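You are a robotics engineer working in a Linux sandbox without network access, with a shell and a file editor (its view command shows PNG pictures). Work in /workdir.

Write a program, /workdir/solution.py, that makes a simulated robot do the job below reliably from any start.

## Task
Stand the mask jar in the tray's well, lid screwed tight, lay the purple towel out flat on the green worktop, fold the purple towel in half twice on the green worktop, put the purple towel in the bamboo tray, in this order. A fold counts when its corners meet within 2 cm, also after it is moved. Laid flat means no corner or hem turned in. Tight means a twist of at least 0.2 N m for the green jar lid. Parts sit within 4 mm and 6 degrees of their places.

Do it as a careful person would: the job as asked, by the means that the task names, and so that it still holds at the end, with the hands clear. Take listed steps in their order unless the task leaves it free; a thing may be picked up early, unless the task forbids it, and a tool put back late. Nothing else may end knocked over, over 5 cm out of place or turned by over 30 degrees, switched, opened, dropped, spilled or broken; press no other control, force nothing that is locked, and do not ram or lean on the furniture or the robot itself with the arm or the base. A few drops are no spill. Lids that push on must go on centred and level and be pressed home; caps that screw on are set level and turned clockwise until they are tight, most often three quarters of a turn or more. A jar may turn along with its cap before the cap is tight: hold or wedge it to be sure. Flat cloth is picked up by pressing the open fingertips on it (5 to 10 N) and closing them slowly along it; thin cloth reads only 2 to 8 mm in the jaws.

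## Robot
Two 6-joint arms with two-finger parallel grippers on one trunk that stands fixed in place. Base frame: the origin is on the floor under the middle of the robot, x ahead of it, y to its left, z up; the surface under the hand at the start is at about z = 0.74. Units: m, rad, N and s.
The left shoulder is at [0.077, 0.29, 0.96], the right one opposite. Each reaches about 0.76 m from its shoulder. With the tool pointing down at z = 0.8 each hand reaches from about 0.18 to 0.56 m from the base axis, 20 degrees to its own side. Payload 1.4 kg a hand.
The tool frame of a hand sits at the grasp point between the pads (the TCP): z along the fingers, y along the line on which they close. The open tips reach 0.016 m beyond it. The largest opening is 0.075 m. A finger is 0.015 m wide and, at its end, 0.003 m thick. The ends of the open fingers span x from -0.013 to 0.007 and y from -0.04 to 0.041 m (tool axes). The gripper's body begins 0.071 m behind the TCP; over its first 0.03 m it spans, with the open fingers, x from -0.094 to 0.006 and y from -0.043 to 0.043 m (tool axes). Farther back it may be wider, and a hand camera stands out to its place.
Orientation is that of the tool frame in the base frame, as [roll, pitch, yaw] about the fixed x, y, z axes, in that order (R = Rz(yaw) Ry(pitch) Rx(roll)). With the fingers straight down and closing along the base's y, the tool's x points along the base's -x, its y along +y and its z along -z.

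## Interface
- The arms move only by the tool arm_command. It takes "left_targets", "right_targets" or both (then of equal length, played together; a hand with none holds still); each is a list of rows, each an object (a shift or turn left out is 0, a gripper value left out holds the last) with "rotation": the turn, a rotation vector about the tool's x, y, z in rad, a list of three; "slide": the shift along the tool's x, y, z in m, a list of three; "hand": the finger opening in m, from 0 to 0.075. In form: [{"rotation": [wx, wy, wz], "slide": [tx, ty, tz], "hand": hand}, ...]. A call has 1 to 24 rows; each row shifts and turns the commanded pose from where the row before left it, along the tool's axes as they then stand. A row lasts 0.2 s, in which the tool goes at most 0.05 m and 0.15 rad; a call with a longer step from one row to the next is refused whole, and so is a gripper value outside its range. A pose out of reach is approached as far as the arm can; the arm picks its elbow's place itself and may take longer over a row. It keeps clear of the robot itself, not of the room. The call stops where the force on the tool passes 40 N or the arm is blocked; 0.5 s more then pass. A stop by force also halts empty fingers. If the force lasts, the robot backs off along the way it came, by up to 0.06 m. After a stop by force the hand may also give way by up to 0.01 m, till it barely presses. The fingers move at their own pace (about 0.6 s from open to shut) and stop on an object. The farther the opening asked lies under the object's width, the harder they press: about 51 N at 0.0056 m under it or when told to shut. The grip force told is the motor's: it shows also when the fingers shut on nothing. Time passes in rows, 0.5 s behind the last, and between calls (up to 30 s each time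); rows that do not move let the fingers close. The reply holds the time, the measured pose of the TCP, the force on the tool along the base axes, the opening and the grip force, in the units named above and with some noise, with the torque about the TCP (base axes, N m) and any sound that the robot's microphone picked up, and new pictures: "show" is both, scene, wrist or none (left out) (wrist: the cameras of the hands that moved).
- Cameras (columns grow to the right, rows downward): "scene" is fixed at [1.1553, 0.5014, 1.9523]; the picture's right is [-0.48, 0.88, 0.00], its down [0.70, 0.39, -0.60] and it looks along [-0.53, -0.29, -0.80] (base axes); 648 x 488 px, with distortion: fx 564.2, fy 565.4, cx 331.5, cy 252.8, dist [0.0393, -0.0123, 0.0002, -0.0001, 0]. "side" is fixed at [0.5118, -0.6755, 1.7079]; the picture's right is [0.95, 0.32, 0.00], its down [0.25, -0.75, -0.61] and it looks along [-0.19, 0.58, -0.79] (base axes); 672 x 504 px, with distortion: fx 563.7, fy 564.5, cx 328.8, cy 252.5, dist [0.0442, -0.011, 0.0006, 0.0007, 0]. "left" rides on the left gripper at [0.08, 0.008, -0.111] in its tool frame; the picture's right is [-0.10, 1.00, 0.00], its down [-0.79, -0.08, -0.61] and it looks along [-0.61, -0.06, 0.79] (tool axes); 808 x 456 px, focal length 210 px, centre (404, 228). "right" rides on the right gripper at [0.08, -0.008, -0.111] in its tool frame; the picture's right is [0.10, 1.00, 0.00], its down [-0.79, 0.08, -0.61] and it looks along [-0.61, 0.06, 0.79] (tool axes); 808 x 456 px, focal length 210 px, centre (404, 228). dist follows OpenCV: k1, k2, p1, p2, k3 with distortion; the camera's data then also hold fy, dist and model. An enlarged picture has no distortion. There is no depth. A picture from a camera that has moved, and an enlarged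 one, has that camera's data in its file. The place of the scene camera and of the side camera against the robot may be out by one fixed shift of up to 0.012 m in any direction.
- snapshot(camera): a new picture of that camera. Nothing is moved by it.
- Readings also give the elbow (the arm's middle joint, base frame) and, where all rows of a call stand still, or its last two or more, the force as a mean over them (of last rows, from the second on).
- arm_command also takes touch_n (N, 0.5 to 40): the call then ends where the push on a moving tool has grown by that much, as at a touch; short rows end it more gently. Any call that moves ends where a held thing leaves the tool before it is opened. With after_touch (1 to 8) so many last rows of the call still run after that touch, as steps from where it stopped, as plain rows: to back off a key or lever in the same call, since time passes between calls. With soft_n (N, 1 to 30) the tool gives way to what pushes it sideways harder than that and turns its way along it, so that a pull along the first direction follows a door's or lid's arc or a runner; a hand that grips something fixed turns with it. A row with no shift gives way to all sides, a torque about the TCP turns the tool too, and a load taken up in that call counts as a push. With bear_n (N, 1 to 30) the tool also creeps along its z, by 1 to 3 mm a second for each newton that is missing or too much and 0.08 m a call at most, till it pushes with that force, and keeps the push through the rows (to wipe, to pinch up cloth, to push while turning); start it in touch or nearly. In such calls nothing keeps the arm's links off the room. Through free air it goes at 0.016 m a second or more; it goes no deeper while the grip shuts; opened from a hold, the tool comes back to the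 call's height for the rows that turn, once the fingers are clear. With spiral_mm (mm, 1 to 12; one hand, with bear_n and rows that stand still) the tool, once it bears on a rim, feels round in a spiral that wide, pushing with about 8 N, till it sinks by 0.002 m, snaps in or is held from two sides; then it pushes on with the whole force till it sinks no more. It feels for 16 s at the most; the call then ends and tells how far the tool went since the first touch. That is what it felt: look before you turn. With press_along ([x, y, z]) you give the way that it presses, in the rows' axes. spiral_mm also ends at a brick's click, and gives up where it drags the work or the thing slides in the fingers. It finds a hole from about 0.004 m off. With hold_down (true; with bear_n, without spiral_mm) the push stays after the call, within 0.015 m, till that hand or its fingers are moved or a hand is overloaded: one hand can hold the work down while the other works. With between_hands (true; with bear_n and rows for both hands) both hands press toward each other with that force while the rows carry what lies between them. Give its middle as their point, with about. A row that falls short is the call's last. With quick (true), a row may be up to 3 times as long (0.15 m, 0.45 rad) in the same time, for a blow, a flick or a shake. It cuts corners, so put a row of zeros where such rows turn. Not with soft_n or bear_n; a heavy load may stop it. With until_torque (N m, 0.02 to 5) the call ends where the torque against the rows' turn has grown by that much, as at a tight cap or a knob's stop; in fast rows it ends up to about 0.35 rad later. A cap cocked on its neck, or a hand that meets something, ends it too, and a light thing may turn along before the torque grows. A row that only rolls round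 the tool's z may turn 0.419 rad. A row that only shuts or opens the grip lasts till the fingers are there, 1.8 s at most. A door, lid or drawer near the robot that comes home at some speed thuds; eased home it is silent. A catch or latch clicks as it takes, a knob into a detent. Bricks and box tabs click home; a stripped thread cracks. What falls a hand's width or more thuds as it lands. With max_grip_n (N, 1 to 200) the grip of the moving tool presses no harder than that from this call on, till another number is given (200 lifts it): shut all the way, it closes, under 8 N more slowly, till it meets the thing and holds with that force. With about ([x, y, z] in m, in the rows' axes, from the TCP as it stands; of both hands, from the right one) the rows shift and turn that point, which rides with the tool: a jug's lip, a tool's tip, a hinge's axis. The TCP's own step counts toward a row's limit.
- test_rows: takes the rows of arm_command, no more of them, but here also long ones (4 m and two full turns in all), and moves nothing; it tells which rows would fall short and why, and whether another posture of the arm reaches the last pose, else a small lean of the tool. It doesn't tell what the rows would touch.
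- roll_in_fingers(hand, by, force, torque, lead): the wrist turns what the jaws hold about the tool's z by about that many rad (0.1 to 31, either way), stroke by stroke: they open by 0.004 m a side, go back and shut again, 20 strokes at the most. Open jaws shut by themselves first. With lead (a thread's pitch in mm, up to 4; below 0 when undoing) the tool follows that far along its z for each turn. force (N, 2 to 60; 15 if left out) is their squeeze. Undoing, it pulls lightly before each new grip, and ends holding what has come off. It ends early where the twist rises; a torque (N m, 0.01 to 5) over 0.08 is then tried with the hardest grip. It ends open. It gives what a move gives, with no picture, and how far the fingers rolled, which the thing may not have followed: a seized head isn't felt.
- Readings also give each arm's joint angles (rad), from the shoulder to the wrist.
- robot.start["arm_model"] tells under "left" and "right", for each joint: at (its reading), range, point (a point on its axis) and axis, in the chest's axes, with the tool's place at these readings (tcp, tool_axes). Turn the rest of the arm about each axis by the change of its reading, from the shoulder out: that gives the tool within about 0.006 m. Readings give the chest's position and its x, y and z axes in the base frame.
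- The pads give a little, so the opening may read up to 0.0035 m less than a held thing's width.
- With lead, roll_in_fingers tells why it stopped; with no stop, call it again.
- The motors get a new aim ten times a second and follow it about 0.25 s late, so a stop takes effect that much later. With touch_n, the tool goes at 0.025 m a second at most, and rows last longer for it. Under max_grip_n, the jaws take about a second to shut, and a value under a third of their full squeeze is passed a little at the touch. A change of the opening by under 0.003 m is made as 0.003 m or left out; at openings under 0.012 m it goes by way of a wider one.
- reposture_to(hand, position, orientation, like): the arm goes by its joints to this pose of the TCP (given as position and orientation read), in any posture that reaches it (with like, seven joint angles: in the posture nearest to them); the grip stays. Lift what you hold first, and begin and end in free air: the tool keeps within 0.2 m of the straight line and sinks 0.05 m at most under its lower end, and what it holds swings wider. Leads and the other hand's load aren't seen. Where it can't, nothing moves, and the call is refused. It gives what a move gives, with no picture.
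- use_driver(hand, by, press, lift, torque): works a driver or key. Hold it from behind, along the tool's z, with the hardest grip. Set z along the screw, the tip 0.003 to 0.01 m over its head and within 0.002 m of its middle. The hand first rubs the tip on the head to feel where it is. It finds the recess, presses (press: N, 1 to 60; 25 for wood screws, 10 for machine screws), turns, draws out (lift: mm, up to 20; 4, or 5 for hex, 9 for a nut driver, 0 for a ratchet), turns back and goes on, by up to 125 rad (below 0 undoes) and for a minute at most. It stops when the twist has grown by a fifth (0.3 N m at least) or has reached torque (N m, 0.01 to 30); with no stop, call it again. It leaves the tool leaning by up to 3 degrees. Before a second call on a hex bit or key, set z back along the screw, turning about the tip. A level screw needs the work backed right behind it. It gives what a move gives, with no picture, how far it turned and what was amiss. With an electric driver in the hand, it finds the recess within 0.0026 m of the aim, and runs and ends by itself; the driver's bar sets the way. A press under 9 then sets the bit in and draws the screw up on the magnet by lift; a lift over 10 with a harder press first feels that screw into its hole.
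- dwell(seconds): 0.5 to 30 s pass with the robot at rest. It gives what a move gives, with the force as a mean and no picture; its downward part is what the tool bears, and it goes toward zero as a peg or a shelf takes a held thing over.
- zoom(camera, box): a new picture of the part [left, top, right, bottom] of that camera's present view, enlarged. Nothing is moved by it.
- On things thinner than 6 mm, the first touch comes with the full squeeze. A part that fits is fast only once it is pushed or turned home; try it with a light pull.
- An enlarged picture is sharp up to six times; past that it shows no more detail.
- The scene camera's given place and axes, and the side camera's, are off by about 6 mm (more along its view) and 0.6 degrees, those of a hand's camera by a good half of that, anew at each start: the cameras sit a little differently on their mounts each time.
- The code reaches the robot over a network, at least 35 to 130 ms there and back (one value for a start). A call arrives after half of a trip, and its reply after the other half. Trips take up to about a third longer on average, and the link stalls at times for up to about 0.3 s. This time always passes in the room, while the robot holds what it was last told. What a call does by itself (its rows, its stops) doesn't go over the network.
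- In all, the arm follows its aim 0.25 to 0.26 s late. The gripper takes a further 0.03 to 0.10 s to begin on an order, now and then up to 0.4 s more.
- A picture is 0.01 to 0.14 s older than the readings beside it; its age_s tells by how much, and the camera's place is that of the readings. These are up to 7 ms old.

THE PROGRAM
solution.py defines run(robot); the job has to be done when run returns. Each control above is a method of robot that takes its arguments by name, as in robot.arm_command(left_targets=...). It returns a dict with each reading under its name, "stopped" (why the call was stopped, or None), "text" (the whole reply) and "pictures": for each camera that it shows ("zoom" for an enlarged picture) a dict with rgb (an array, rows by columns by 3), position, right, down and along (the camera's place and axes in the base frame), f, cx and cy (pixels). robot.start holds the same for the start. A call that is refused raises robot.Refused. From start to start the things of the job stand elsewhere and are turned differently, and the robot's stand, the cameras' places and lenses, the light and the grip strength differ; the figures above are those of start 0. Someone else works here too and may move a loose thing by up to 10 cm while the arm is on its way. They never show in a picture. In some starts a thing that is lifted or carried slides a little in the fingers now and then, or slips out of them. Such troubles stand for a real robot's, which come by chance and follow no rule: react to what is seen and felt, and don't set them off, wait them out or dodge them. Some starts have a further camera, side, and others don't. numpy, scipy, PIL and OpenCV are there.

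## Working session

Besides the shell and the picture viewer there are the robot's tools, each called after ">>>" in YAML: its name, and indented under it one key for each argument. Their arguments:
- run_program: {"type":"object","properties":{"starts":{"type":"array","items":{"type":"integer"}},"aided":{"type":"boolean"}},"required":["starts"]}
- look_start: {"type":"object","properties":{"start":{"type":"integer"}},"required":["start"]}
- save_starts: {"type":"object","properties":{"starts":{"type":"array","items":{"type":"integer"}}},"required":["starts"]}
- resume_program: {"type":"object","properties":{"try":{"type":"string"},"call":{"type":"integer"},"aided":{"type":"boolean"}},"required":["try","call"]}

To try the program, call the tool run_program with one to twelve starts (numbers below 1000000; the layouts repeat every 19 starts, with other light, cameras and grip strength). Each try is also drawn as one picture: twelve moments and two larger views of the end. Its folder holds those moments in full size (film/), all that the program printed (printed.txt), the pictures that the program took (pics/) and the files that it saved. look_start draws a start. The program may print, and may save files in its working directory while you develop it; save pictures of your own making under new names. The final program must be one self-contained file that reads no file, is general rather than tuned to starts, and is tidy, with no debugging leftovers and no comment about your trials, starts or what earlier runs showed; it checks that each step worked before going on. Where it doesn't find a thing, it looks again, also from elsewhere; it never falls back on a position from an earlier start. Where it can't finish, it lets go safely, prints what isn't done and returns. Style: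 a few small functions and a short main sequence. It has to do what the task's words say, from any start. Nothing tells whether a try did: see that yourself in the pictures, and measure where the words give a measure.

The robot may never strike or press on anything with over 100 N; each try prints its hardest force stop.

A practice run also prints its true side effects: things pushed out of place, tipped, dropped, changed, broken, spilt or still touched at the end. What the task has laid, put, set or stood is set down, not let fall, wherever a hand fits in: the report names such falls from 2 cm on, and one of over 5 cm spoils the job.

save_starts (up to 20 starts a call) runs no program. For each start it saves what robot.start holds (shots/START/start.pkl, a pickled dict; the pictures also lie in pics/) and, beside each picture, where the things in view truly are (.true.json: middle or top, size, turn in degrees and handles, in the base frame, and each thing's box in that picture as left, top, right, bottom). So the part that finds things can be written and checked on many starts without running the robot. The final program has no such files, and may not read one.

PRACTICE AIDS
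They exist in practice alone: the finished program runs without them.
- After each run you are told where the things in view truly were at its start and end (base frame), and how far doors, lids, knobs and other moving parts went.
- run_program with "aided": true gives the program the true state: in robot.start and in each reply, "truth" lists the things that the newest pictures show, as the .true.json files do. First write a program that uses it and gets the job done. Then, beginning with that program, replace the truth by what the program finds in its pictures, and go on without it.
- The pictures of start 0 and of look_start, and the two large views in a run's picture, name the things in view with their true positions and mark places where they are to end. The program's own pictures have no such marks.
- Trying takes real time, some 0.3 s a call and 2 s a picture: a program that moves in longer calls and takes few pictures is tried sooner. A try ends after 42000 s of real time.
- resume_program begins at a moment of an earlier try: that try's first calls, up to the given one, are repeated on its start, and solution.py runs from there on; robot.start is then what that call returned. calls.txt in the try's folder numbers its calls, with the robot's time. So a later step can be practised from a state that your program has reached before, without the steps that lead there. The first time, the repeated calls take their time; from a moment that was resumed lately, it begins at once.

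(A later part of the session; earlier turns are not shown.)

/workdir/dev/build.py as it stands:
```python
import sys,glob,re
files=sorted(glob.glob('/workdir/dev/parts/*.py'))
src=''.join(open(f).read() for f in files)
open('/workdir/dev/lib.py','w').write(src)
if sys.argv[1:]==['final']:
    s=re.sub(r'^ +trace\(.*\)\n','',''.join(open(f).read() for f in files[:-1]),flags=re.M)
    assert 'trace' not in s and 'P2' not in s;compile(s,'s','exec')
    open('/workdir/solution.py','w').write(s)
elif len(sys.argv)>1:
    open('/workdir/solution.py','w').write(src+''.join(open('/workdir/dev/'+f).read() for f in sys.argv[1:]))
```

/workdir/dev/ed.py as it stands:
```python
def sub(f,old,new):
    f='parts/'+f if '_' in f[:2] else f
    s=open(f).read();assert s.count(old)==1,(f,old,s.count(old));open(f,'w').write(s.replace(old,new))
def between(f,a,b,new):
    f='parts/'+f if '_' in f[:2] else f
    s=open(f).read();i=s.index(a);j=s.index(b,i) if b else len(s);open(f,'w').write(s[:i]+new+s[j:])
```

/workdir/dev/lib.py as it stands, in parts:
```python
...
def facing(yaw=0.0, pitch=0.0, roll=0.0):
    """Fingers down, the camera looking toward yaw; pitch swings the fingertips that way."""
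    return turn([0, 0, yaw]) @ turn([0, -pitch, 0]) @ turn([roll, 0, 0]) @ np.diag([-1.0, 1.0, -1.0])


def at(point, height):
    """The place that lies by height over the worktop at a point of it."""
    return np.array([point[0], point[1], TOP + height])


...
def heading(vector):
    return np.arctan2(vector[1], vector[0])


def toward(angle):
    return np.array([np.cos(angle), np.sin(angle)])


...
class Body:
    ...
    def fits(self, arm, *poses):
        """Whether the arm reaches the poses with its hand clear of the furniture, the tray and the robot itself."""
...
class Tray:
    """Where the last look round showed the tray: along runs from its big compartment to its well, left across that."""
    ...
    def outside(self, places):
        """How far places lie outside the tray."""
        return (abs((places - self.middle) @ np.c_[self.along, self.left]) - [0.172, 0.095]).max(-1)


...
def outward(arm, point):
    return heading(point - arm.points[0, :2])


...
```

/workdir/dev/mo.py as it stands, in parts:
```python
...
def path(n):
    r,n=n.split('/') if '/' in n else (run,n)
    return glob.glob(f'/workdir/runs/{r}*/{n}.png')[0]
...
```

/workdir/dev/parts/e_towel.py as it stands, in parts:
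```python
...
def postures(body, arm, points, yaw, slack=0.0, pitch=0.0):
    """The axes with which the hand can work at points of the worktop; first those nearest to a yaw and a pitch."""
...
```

```bash
cd /workdir/runs/136_start419; for r in 255,281 660,686 915,946; do sed -n ${r}p calls.txt | awk '{printf "%s:%s:%s ", $1,$2,substr($4,1,3)}'; echo; echo; done; cd /workdir/dev; sed -n '135,330p' parts/e_towel.py
```

```text
255:473.7:arm 256:478.0:arm 257:480.3:arm 258:482.8:arm 259:484.2:tes 260:484.4:tes 261:484.6:tes 262:484.7:tes 263:484.9:tes 264:489.7:arm 265:490.6:arm 266:491.6:arm 267:492.8:arm 268:493.7:rep 269:495.3:arm 270:496.3:arm 271:497.3:arm 272:498.5:arm 273:499.4:rep 274:501.1:arm 275:501.9:arm 276:503.1:arm 277:503.9:rep 278:504.9:arm 279:505.7:rep 280:506.8:arm 281:508.0:arm 

660:1275.2:arm 661:1277.7:arm 662:1280.9:arm 663:1284.0:arm 664:1284.1:sna 665:1286.8:arm 666:1288.7:arm 667:1291.7:arm 668:1298.2:arm 669:1299.4:arm 670:1300.6:arm 671:1301.6:rep 672:1303.2:arm 673:1305.1:arm 674:1310.7:arm 675:1312.6:arm 676:1313.8:arm 677:1315.1:arm 678:1316.0:rep 679:1317.7:arm 680:1319.5:arm 681:1325.2:arm 682:1326.4:arm 683:1327.6:arm 684:1328.5:rep 685:1331.5:arm 686:1332.9:arm 

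915:1810.7:arm 916:1813.8:arm 917:1816.0:arm 918:1818.5:arm 919:1822.1:arm 920:1823.8:arm 921:1826.2:arm 922:1830.3:arm 923:1831.6:arm 924:1832.8:arm 925:1834.1:arm 926:1834.9:rep 927:1836.3:arm 928:1837.8:arm 929:1840.7:arm 930:1841.7:arm 931:1843.5:arm 932:1845.0:arm 933:1847.0:arm 934:1852.1:arm 935:1853.9:arm 936:1855.6:arm 937:1857.3:arm 938:1858.9:arm 939:1860.8:arm 940:1864.6:arm 941:1868.1:arm 942:1874.2:arm 943:1875.6:arm 944:1876.5:rep 945:1880.1:arm 946:1882.4:arm 

    for arm in arms:
        arm.misses = 0 if holds_cloth(arm) else arm.misses + 1
    if any(arm.misses for arm in arms):
        raise Failed("the fingers missed the towel")


def pinch(body, spots, opening, force, layers=1):
    press_on(body, spots, opening, force, layers)
    shut_on(body, spots)


def pinch_top(body, arm, point, axes, opening=0.045, layers=1):
    """Pinches the uppermost layer alone: a bite that takes more, or nothing, is tried again smaller or larger."""
    for _ in range(2):
        with suppress(Failed):
            pinch(body, {arm: (point, axes)}, opening, 8, layers)
            if arm.gap < 0.0058:
                return
        opening *= 0.68 if holds_cloth(arm) else 1.25
        body.grip([arm], 0.04)
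    pinch(body, {arm: (point, axes)}, opening, 8, layers)


def lead(body, paths, **options):
    """Moves hands that hold the towel through their points, heights and axes."""
    stopped = body.move({arm: [fingertips(*one) for one in path] for arm, path in paths.items()}, **{"step": 0.025, **options})
    if stopped or not ("hand" in options or all(map(holds_cloth, paths))):
        raise Failed("the towel was lost on the way")


def lay_down(body):
    """After a mishap: lays down what the hands still hold of the towel, and opens them."""
    for arm in body.arms:
        if arm.lost:
            body.renew_aim(arm)
    holding = [arm for arm in body.arms if holds_cloth(arm) and arm.pose[0][2] > TOP + 0.04]
    if holding:
        middle = work_place(body)
        body.move({arm: [raised(arm.aimed, 0.05), fingertips(middle + [0.03, arm.sign * 0.13], 0.12, facing()),
                         fingertips(middle + [0.08, arm.sign * 0.16], 0.015, facing())] for arm in holding}, step=0.025)
    body.grip(body.arms, OPEN)
    rest(body)


# ---------------------------------------------------------------- spreading the towel

def work_place(body):
    """Where the middle of the spread towel is to lie."""
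    return np.array([max(0.275, body.worktop.near + 0.03) + WIDTH / 2, max(0.0, body.tray.middle[1] + 0.39)])


class Edge:
    """Two tips that are taken for the ends of one of the towel's edges. The hand from across the worktop goes first."""

    def __init__(self, body, shape, tips):
        self.middle, self.length = np.mean(tips, axis=0), norm(tips[0] - tips[1])
        arms = body.arms if self.middle[1] < work_place(body)[1] else body.arms[::-1]
        shoulders = np.array([arm.points[0, :2] for arm in arms])
        tips = min(tips, tips[::-1], key=lambda order: norm(order - shoulders).max())
        self.tips = dict(zip(arms, tips))
        self.angle = wrap(heading(self.tips[body.left] - self.tips[body.right]) - np.pi / 2)
        self.side = np.sign((self.middle - shape.points.mean(0)) @ toward(self.angle))      # 1: far edge, -1: near edge
        self.kind = self.side if self.length > 0.31 else 0
        self.beyond = norm(tips - shoulders).max() - 0.595      # the arms' reach
        self.room = np.percentile(shape.points[:, 0], 3) - body.worktop.near        # to slide the towel nearer
        self.slant = 0.9 * np.sign(self.angle - 0.2)        # how the hands are turned if they lay the towel out by a short edge


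def likely_edge(body, shape):
    """The straight edge with the cleanest corners; one that has just failed to open the towel gives way to others."""
    tips = []
    for tip in sorted(map(shape.tip, np.radians(np.arange(0, 360, 15))), key=lambda tip: shape.wedge(tip)[1]):
        if all(norm(tip - other) > 0.04 for other, _ in tips):
            tips.append((tip, 5 * abs(shape.wedge(tip, 0.025)[1] - 1.05) + 1.4 * np.log(shape.bulk(tip) + 0.002)))
    costs = {}
    for ends, flaws in (zip(*pair) for pair in combinations(tips, 2)):
        edge = Edge(body, shape, ends)
        excess = edge.length - (LENGTH if edge.kind else WIDTH) - 0.005
        crooked = norm(np.linspace(*ends, 20)[:, None] - shape.outline).min(1).mean()
        repeats = sum(kind == edge.kind and abs(share - shape.share) < 0.06 for share, kind in body.tried[-4:])
        gain = abs(edge.kind) * (12 * max(0, shape.share - 0.6) - 0.3 * edge.side)
        awkward = 5 * max(0, abs(edge.angle) - 1.1) + (edge.beyond > 0) * (2 if edge.beyond + 0.01 < edge.room else 50)
        costs[edge] = sum(flaws) + max(-14 * excess, 290 * excess) + 55 * crooked + 2.5 * repeats + awkward - gain
    return choose(sorted(costs, key=costs.get), "take the towel")


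def grip_spot(body, shape, arm, tip, side, slant):
    """Where, and with which axes, a hand pinches a tip as an end of the far (1) or near (-1) edge."""
    inward, half = shape.wedge(tip)
    swing = arm.sign * side * min(half, 0.9)
    point = tip + 0.037 * toward(inward + 0.44 * swing)
    trace("grip", point, wrap(inward + swing + arm.sign * np.pi / 2 - slant))
    return point, reaching(body, arm, point, wrap(inward + swing + arm.sign * np.pi / 2 - slant), slack=1.8)


def slide(body, shape, point, shift):
    """Presses on the towel near a point and slides it by a shift."""
    point, layers = shape.inside(point, 0.035), 1 / max(shape.share, 0.3)
    arm = body.left if (point + shift / 2)[1] > 0 else body.right
    axes = reaching(body, arm, [point, point + shift], outward(arm, point), slack=0.6)
    press_on(body, {arm: (point, axes)}, 0.05, 6, layers)
    body.go(arm, *(pressing(arm, one, axes, 6, layers) for one in np.linspace(point, point + shift, 5)), step=0.02)
    trace("slid", point, shift, arm)


def take_edge(body, shape, edge):
    """Pinches both ends of an edge; where the hands lack room, the first one draws its end aside. Gives how far apart they are."""
    (first, tip), (second, other) = edge.tips.items()
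    slant = edge.slant * (0.22 < edge.length < 0.31)
    point, axes = grip_spot(body, shape, first, tip, edge.side, slant)
    pinch_top(body, first, point, axes)
    if first.sign * (point - other)[1] < 0.22:
        aside = first.sign * toward(np.clip(edge.angle, -0.5, 0.5) + np.pi / 2)
        point = other + aside * (edge.length - 0.025 if edge.length > 0.22 else 0.34)
        point[0] = np.clip(point[0], max(0.3, body.worktop.near + 0.07), 0.53)
        lead(body, {first: [(first.aimed[0][:2], 0.04, axes), (point, 0.04, facing())]})
        body.travel({second: (at(other + [0, second.sign * 0.05], 0.18), facing())}, rest=2)
        way, shape = shape.wedge(other)[0] + np.pi, Shape(body, [look(body, second)], grid=Grid(other - 0.17, other + 0.17, 0.0015))
        other = shape.tip(way)
        trace("shape", shape, [look(body, second)])
    other, axes = grip_spot(body, shape, second, other, edge.side, slant)
    pinch_top(body, second, other, axes)
    return norm(point - other)


def stretch(body, y, apart):
    """Lifts the towel, and moves the hands apart till the edge between them is taut; gives how far apart they are then."""
    apart = np.clip(apart - 0.04, 0.17, 0.38)
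    lead(body, {arm: [(arm.aimed[0][:2], 0.06, arm.aimed[1]), ([0.42, y + arm.sign * apart / 2], 0.2, facing())] for arm in body.arms})
    for apart in np.arange(apart, 0.42, 0.02):
        lead(body, {arm: [([0.4, y + arm.sign * apart / 2], 0.29, facing())] for arm in body.arms}, rest=2)
        lag = sum(arm.sign * (arm.aimed[0] - arm.pose[0])[1] for arm in body.arms)
        if lag > 0.018:
            break
    trace("stretch", apart, lag, body.left.gap, body.right.gap)
    return apart - lag + 0.008


def lay_along(body, start, end, hang, across, stroke):
    """Lets the towel hang over one place and lays it toward another. across leads from these to the left hand.
    As they open, the fingers stroke the corners flat, outward and by stroke."""
    for steps in LAYING[:1], LAYING[1:]:
        lead(body, {arm: [(start + by * (end - start) + arm.sign * across, share * hang, facing()) for by, share in steps]
                    for arm in body.arms}, step=0.04, rest=3)
    body.move({arm: [pressing(arm, end + arm.sign * across, facing(), 3)] for arm in body.arms}, step=0.01)
    body.move({arm: [pressing(arm, end + arm.sign * 1.15 * across + stroke, facing(), 3)] for arm in body.arms},
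              step=0.005, hand=(0.004, 0.06))


def lay_out(body, apart, side, slant):
    """Lifts the towel by the edge that the hands hold and lays it down, drawing it on a little so that nothing stays tucked under."""
    x, y = work_place(body)
    half = stretch(body, y, apart) / 2
    if half < 0.135:
        start, end = np.c_[[0.35, 0.4], (y - 0.25, min(0.29, y + 0.22)) if side * slant > 0 else (0.32, y - 0.15)]
        lay_along(body, start, end, 0.39, half * toward(slant + np.pi / 2), 0.025 * unit(end - start))
    else:
        start, end = np.c_[(x - 0.155, x + 0.17) if side > 0 else (0.65, x - 0.125), [y, y]]
        lay_along(body, start, end, 0.26, np.array([0, half]), 0)


def fetch(body, shape):
    """Lifts the towel off the tray and lays it on the worktop."""
    arm, place = body.right, work_place(body)
    point = shape.inside(place - [0.1, 0], 0.03)
    pinch(body, {arm: (point, reaching(body, arm, point, 0, slack=1.2))}, 0.045, 8, layers=4)
    lead(body, {arm: [(point, 0.1, facing()), (point + [0.03, 0], 0.36, facing()), (place - [0.05, 0], 0.3, facing()),
                      (place + [-0.03, 0.1], 0.04, facing(0.8, 0.4))]})
    body.grip([arm], OPEN)


def lies_flat(body, shape):
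    """Whether the towel lies where it is to be folded, with no corner or hem turned in."""
    if shape.share < 0.995 - 0.005 * min(3, sum(share > 0.97 for share, _ in body.tried)):
        return False
    angle, ideal, _, missing = shape.survey()
    trace("survey", angle, missing, ideal.mean(0) - work_place(body))
    off = ideal.mean(0) - work_place(body)
    return missing.max() < 0.011 and abs(angle) < 0.2 and norm(off - [0.025, 0]) < 0.055 and off[1] > -0.025


def spread_step(body, shape):
    """Takes the step that brings the towel nearer to lying flat. A heap is first taken by its two far tips."""
    if (body.tray.outside(shape.points) < 0).mean() > 0.15:
        return fetch(body, shape)
    edge = Edge(body, shape, [shape.tip(np.pi / 4), shape.tip(-np.pi / 4)])
    if shape.share > 0.45 or body.tried or body.foldings or edge.beyond + 0.01 > edge.room:
        edge = likely_edge(body, shape)
    trace("edge", edge.length, edge.angle, edge.side, edge.beyond)
    if edge.beyond > 0:
        point = edge.middle + 0.05 * unit(shape.points.mean(0) - edge.middle)
        return slide(body, shape, point, min(edge.beyond + 0.05, edge.room, 0.2) * unit([0.25, 0] - edge.middle))
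    body.tried.append((shape.share, edge.kind))
    return lay_out(body, take_edge(body, shape, edge), edge.side, edge.slant)
```

```bash
cat > /workdir/solution.py <<'E'
import cv2
def run(robot):
    print(robot.start["stopped"], robot.start["text"][:700])
    cv2.imwrite("s.png", robot.zoom(camera="scene", box=[150,80,550,380])["pictures"]["zoom"]["rgb"][..., ::-1])
E
```

```text
(no output)
```

>>> resume_program:
  try: "136_start419"
  call: 265

```text
start 419: the program ran to its end; ended at 491 s after 1 calls; force stops 0; side effects: none; picture: runs/137_start419/film.png
truly, at the start (base frame, m): mask jar middle [0.62, 0.358, 0.764], turned 161.0 degrees; green jar lid middle [0.433, 0.34, 0.747], turned 95.0 degrees; purple towel middle [0.547, 0.082, 0.763], its own corners [[0.455, 0.028, 0.743], [0.62, -0.02, 0.743], [0.675, 0.13, 0.743], [0.455, 0.035, 0.776]], 27% lying open; green worktop top [0.585, 0.038, 0.74], turned -90.0 degrees; tray top [0.451, -0.298, 0.745], turned -90.0 degrees; compact lid middle [0.455, 0.62, 0.814], turned to -0.0 degrees (shut 0.0, open 115.0); blush compact middle [0.455, 0.62, 0.805], turned -90.0 degrees; tester wipe middle [0.554, 0.567, 0.804], its own corners [[0.523, 0.6, 0.803], [0.525, 0.54, 0.803], [0.585, 0.534, 0.803], [0.583, 0.594, 0.803]], 100% lying open; stray mascara middle [0.545, 0.68, 0.86], turned 0.0 degrees; bamboo tray middle [0.487, -0.298, 0.753], turned -90.0 degrees; tester brush middle [0.488, 0.737, 0.808], turned 86.0 degrees; tester brush middle [0.488, 0.777, 0.808], turned 86.0 degrees
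truly, at the end (base frame, m): mask jar middle [0.62, -0.297, 0.769], turned 38.0 degrees; green jar lid middle [0.62, -0.297, 0.791], turned 110.0 degrees; purple towel middle [0.475, 0.239, 0.75], its own corners [[0.45, 0.28, 0.743], [0.297, 0.192, 0.743], [0.488, 0.031, 0.75], [0.485, 0.209, 0.743]], 51% lying open; green worktop top [0.585, 0.038, 0.74], turned -90.0 degrees; tray top [0.451, -0.297, 0.745], turned -90.0 degrees; compact lid middle [0.455, 0.62, 0.814], turned to -0.0 degrees (shut 0.0, open 115.0); blush compact middle [0.455, 0.62, 0.805], turned -90.0 degrees; tester wipe middle [0.554, 0.567, 0.804], its own corners [[0.523, 0.6, 0.803], [0.525, 0.54, 0.803], [0.585, 0.534, 0.803], [0.583, 0.594, 0.803]], 100% lying open; stray mascara middle [0.545, 0.68, 0.86], turned 0.0 degrees; tester brush middle [0.488, 0.737, 0.808], turned 86.0 degrees
truly, parts that move: compact lid turns from 0 (shut) to 115 (open) degrees: -0 at the start, -0 to -0 on the way, -0 at the end
None t: 490.6
left_position: [0.298, 0.3999, 0.9904]
left_orientation: [-3.08, 0.014, 2.925]
left_wrist_force: [1.1, 0.3, 0.9]
left_mean force: [1.54, -0.12, 0.56]
left_wrist_torque: [0.02, -0.02, -0.02]
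left_finger_gap: 0.0748
left_grip_force: 0.0
left_joint angles: [-0.344, 0.105, 0.0, 1.672, 1.384, 1.511, -0.562]
left_elbow: [0.105, 0.3161, 1.2229]
right_position: [0.3024, 0.2331, 0.829]
right_orientation: [3.065, 0.658, -2.756]
right_wrist_force: [0.3, 0.1, 1.0]
right_mean force: [0.92, 2.74, 0.57]
right_wrist_torque: [0.02, 0.01, 0.01]
right_finger_gap: 0.04
right_grip_force: 0.0
right_joint angles: [1.213, 1.016, 0.0, 0.99, 0.6, 1.979, 0.688]
right_elbow: [0.1451, -0.0712, 1.0991]
right joi
```

>>> resume_program:
  try: "136_start419"
  call: 922

```text
start 419: the program ran to its end; ended at 1830 s after 1 calls; force stops 0; side effects: fa towel is still touched; picture: runs/138_start419/film.png
truly, at the start (base frame, m): mask jar middle [0.62, 0.358, 0.764], turned 161.0 degrees; green jar lid middle [0.433, 0.34, 0.747], turned 95.0 degrees; purple towel middle [0.547, 0.082, 0.763], its own corners [[0.455, 0.028, 0.743], [0.62, -0.02, 0.743], [0.675, 0.13, 0.743], [0.455, 0.035, 0.776]], 27% lying open; green worktop top [0.585, 0.038, 0.74], turned -90.0 degrees; tray top [0.451, -0.298, 0.745], turned -90.0 degrees; compact lid middle [0.455, 0.62, 0.814], turned to -0.0 degrees (shut 0.0, open 115.0); blush compact middle [0.455, 0.62, 0.805], turned -90.0 degrees; tester wipe middle [0.554, 0.567, 0.804], its own corners [[0.523, 0.6, 0.803], [0.525, 0.54, 0.803], [0.585, 0.534, 0.803], [0.583, 0.594, 0.803]], 100% lying open; stray mascara middle [0.545, 0.68, 0.86], turned 0.0 degrees; bamboo tray middle [0.487, -0.298, 0.753], turned -90.0 degrees; tester brush middle [0.488, 0.737, 0.808], turned 86.0 degrees; tester brush middle [0.488, 0.777, 0.808], turned 86.0 degrees
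truly, at the end (base frame, m): mask jar middle [0.62, -0.297, 0.769], turned 38.0 degrees; green jar lid middle [0.62, -0.297, 0.791], turned 110.0 degrees; purple towel middle [0.378, 0.03, 0.748], its own corners [[0.289, 0.226, 0.743], [0.493, 0.196, 0.743], [0.425, -0.161, 0.743], [0.411, -0.132, 0.743]], 56% lying open; green worktop top [0.585, 0.038, 0.74], turned -90.0 degrees; tray top [0.451, -0.297, 0.745], turned -90.0 degrees; bamboo tray middle [0.487, -0.297, 0.753], turned -90.0 degrees; tester wipe middle [0.554, 0.567, 0.804], its own corners [[0.523, 0.6, 0.803], [0.525, 0.54, 0.803], [0.585, 0.534, 0.803], [0.583, 0.594, 0.803]], 100% lying open; pink scent flask middle [0.425, -0.583, 0.774], turned -85.0 degrees; blush compact middle [0.455, 0.62, 0.805], turned -90.0 degrees; compact lid middle [0.455, 0.62, 0.814], turned to -0.0 degrees (shut 0.0, open 115.0)
truly, parts that move: compact lid turns from 0 (shut) to 115 (open) degrees: -0 at the start, -0 to -0 on the way, -0 at the end
None t: 1830.3
left_position: [0.4809, 0.1821, 0.7602]
left_orientation: [-3.073, -0.038, -3.072]
left_wrist_force: [0.0, -0.2, 7.2]
left_wrist_torque: [0.04, -0.09, -0.02]
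left_finger_gap: 0.004
left_grip_force: 33.8
left_joint angles: [0.216, 1.047, 0.0, 1.145, 0.967, 1.494, 0.286]
left_elbow: [0.303, 0.2468, 1.092]
right_position: [0.3335, -0.1715, 0.7925]
right_orientation: [3.068, -0.014, 1.536]
right_wrist_force: [-0.4, -0.5, 2.0]
right_wrist_torque: [-0.04, 0.03, 0.01]
right_finger_gap: 0.0451
right_grip_force: 0.0
right_joint angles: [0.307, 0.278, 0.0, 2.34, 0.449, 1.583, 1.915]
right_elbow: [0.1481, -0.2719, 1.2142]
right joints allow a turn about the tool's z of: [0.0, -4.189]
chest po
```

```bash
cat /workdir/solution.py | head -5; ls /workdir/runs | tail -3; cd /workdir/dev; grep -n "def setback" parts/f_fold.py
```

```text
import cv2
def run(robot):
    print(robot.start["stopped"], robot.start["text"][:700])
    cv2.imwrite("s.png", robot.zoom(camera="scene", box=[150,80,550,380])["pictures"]["zoom"]["rgb"][..., ::-1])
136_start423
137_start419
138_start419
250:def setback(view, shape, tip, way, band):
```

>>> resume_program:
  try: "136_start419"
  call: 923

```text
start 419: the program ran to its end; ended at 1832 s after 1 calls; force stops 1, the hardest at 40 N; side effects: fa towel is still touched; picture: runs/139_start419/film.png
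truly, at the start (base frame, m): mask jar middle [0.62, 0.358, 0.764], turned 161.0 degrees; green jar lid middle [0.433, 0.34, 0.747], turned 95.0 degrees; purple towel middle [0.547, 0.082, 0.763], its own corners [[0.455, 0.028, 0.743], [0.62, -0.02, 0.743], [0.675, 0.13, 0.743], [0.455, 0.035, 0.776]], 27% lying open; green worktop top [0.585, 0.038, 0.74], turned -90.0 degrees; tray top [0.451, -0.298, 0.745], turned -90.0 degrees; compact lid middle [0.455, 0.62, 0.814], turned to -0.0 degrees (shut 0.0, open 115.0); blush compact middle [0.455, 0.62, 0.805], turned -90.0 degrees; tester wipe middle [0.554, 0.567, 0.804], its own corners [[0.523, 0.6, 0.803], [0.525, 0.54, 0.803], [0.585, 0.534, 0.803], [0.583, 0.594, 0.803]], 100% lying open; stray mascara middle [0.545, 0.68, 0.86], turned 0.0 degrees; bamboo tray middle [0.487, -0.298, 0.753], turned -90.0 degrees; tester brush middle [0.488, 0.737, 0.808], turned 86.0 degrees; tester brush middle [0.488, 0.777, 0.808], turned 86.0 degrees
truly, at the end (base frame, m): mask jar middle [0.62, -0.297, 0.769], turned 38.0 degrees; green jar lid middle [0.62, -0.297, 0.791], turned 110.0 degrees; purple towel middle [0.378, 0.03, 0.748], its own corners [[0.289, 0.226, 0.743], [0.492, 0.197, 0.743], [0.43, -0.165, 0.743], [0.411, -0.132, 0.743]], 56% lying open; green worktop top [0.585, 0.038, 0.74], turned -90.0 degrees; tray top [0.451, -0.297, 0.745], turned -90.0 degrees; bamboo tray middle [0.487, -0.297, 0.753], turned -90.0 degrees; tester wipe middle [0.554, 0.567, 0.804], its own corners [[0.523, 0.6, 0.803], [0.525, 0.54, 0.803], [0.585, 0.534, 0.803], [0.583, 0.594, 0.803]], 100% lying open; pink scent flask middle [0.425, -0.583, 0.774], turned -85.0 degrees; blush compact middle [0.455, 0.62,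 0.805], turned -90.0 degrees; compact lid middle [0.455, 0.62, 0.814], turned to -0.0 degrees (shut 0.0, open 115.0)
truly, parts that move: compact lid turns from 0 (shut) to 115 (open) degrees: -0 at the start, -0 to -0 on the way, -0 at the end
stopped in row 4 (right hand): the force on the tool passed its limit at 40 N (the readings are from after the stop); the commanded pose is now the measured one t: 1831.6
left_position: [0.48, 0.1815, 0.7625]
left_orientation: [-3.072, -0.042, -3.074]
left_wrist_force: [0.0, 0.0, 0.6]
left_wrist_torque: [0.03, -0.02, -0.01]
left_finger_gap: 0.004
left_grip_force: 33.8
left_joint angles: [0.216, 1.044, 0.0, 1.143, 0.977, 1.491, 0.286]
left_elbow: [0.302, 0.2468, 1.093]
right_position: [0.3336, -0.1713, 0.7664]
right_orientation: [3.07, -0.014, 1.534]
right_wrist_force: [-0.2, -0.1, 0.6]
right_wrist_torque: [-0.02, -0.03, 0.02]
right_finger_gap: 0.0451
right_grip_force: 0.1
right_joint angles: [0.309, 0.368, 0.0, 2.365, 0.337, 1.583, 1.916]
right_elbow: [0.1691, -0.2649, 1.2062]
right joints allow a turn about the tool's z of: [0.0, -4.189]
chest posi
```

View /workdir/runs/139_start419/s.png

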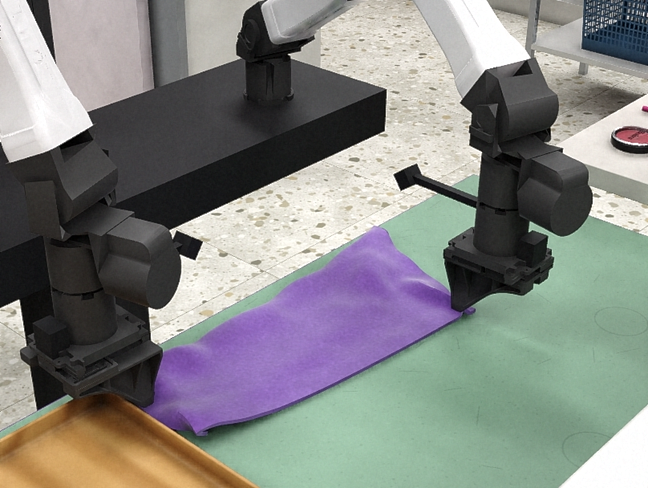

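```bash
cd /workdir/dev; python3 build.py final; python3 lint.py; wc -l /workdir/solution.py; cp -r parts parts_140
```

```text
unused globals ['run']
unused attrs set()
send UNDEFINED {'refusal'}
calibrate long 61
persist UNDEFINED {'mishap'}
1899 lines; >130: 18 max 146 functions 198
1898 /workdir/solution.py
```

```bash
cd /workdir/dev; grep -n "def outside" -A4 parts/*.py; cat > e_.py <<'E'
from ed import *
between("e_towel.py","def postures(","def reaching",'''def postures(body, arm, points, yaw, slack=0.0, pitch=0.0):
    """The axes with which the hand can work at points of the worktop, the backs of its fingers clear of the tray's rim;
    first those nearest to a yaw and a pitch."""
    points = np.reshape(points, (-1, 2))
    tries = [(abs(lean - pitch) + 0.8 * abs(swing), lean, yaw + swing) for lean in np.arange(-0.6, 0.81, 0.1)
             for swing in np.arange(-slack, slack + 0.01, 0.15)]
    for _, pitch, yaw in sorted(tries):
        axes, clear = facing(yaw, pitch), abs(body.tray.outside(points + 0.025 * toward(yaw))).min() > 0.013
        if clear and body.fits(arm, *((at(point + by * toward(outward(arm, point)), height), axes)
                                      for point in points for by, height in ((0.01, 0.05), (0, 0.018)))):
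            yield axes


''')
E
python3 e_.py; grep -n "postures(\|reaching(" parts/*.py | cut -c1-150; python3 build.py final; python3 lint.py; rm -r parts_140; cp -r parts parts_140
```

```text
parts/c_things.py:139:    def outside(self, places):
parts/c_things.py-140-        """How far places lie outside the tray."""
parts/c_things.py-141-        return (abs((places - self.middle) @ np.c_[self.along, self.left]) - [0.172, 0.095]).max(-1)
parts/c_things.py-142-
parts/c_things.py-143-
--
parts/d_jar.py:210:def outside_zone(body, places, margin=0.0):
parts/d_jar.py-211-    """How far places lie outside the zone in which the left hand can turn freely while it points down."""
parts/d_jar.py-212-    distance = norm(places - body.left.points[0, :2])
parts/d_jar.py-213-    beyond = np.maximum.reduce([distance - 0.41, 0.29 - places[..., 0], places[..., 1] - body.worktop.left + 0.045])
parts/d_jar.py-214-    return np.maximum(0, beyond + margin)
parts/e_towel.py:98:def postures(body, arm, points, yaw, slack=0.0, pitch=0.0):
parts/e_towel.py:111:def reaching(body, arm, points, yaw, slack=0.0, pitch=0.0):
parts/e_towel.py:112:    return choose(postures(body, arm, points, yaw, slack, pitch), "reach the towel")
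parts/e_towel.py:229:    return point, reaching(body, arm, point, wrap(inward + swing + arm.sign * np.pi / 2 - slant), slack=1.8)
parts/e_towel.py:236:    axes = reaching(body, arm, [point, point + shift], outward(arm, point), slack=0.6)
parts/e_towel.py:302:    pinch(body, {arm: (point, reaching(body, arm, point, 0, slack=1.2))}, 0.045, 8, layers=4)
unused globals ['run']
unused attrs set()
send UNDEFINED {'refusal'}
calibrate long 61
persist UNDEFINED {'mishap'}
1901 lines; >130: 18 max 146 functions 198
```

```bash
cd /workdir/dev; cat > e_.py <<'E'
from ed import *
between("e_towel.py","def postures(","def reaching",'''def postures(body, arm, points, yaw, slack=0.0, pitch=0.0):
    """The axes with which the hand can work at points of the worktop; first those nearest to a yaw and a pitch,
    and last those that bring the backs of the fingers near the tray's rim."""
    points, swings = np.reshape(points, (-1, 2)), np.arange(-slack, slack + 0.01, 0.15)
    near_rim = {swing: abs(body.tray.outside(points + 0.025 * toward(yaw + swing))).min() < 0.016 for swing in swings}
    tries = [(near_rim[swing], abs(lean - pitch) + 0.8 * abs(swing), lean, yaw + swing)
             for lean in np.arange(-0.6, 0.81, 0.1) for swing in swings]
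    for *_, pitch, yaw in sorted(tries):
        axes = facing(yaw, pitch)
        if body.fits(arm, *((at(point + by * toward(outward(arm, point)), height), axes)
                            for point in points for by, height in ((0.01, 0.05), (0, 0.018)))):
            yield axes


''')
E
python3 e_.py; python3 build.py final; python3 lint.py; rm -r parts_140; cp -r parts parts_140; python3 - <<'E'
import types,sys
sys.path.insert(0,'/workdir')
from solution import *
t=Tray.__new__(Tray);t.middle=np.array([.487,-.297]);t.along=np.array([1.,0]);t.left=np.array([0,1.])
b=types.SimpleNamespace(tray=t,fits=lambda *a:True);arm=types.SimpleNamespace(points=np.array([[.077,-.29,.96]]*2))
for p in [.334,-.171],[.334,0]: print(heading(-next(postures(b,arm,np.array(p),-1.57,1.8))[:,0]))
E
rm -rf /workdir/__pycache__
```

```text
unused globals ['run']
unused attrs set()
send UNDEFINED {'refusal'}
calibrate long 61
persist UNDEFINED {'mishap'}
1902 lines; >130: 18 max 146 functions 198
-0.5200000000000018
-1.5700000000000012
```

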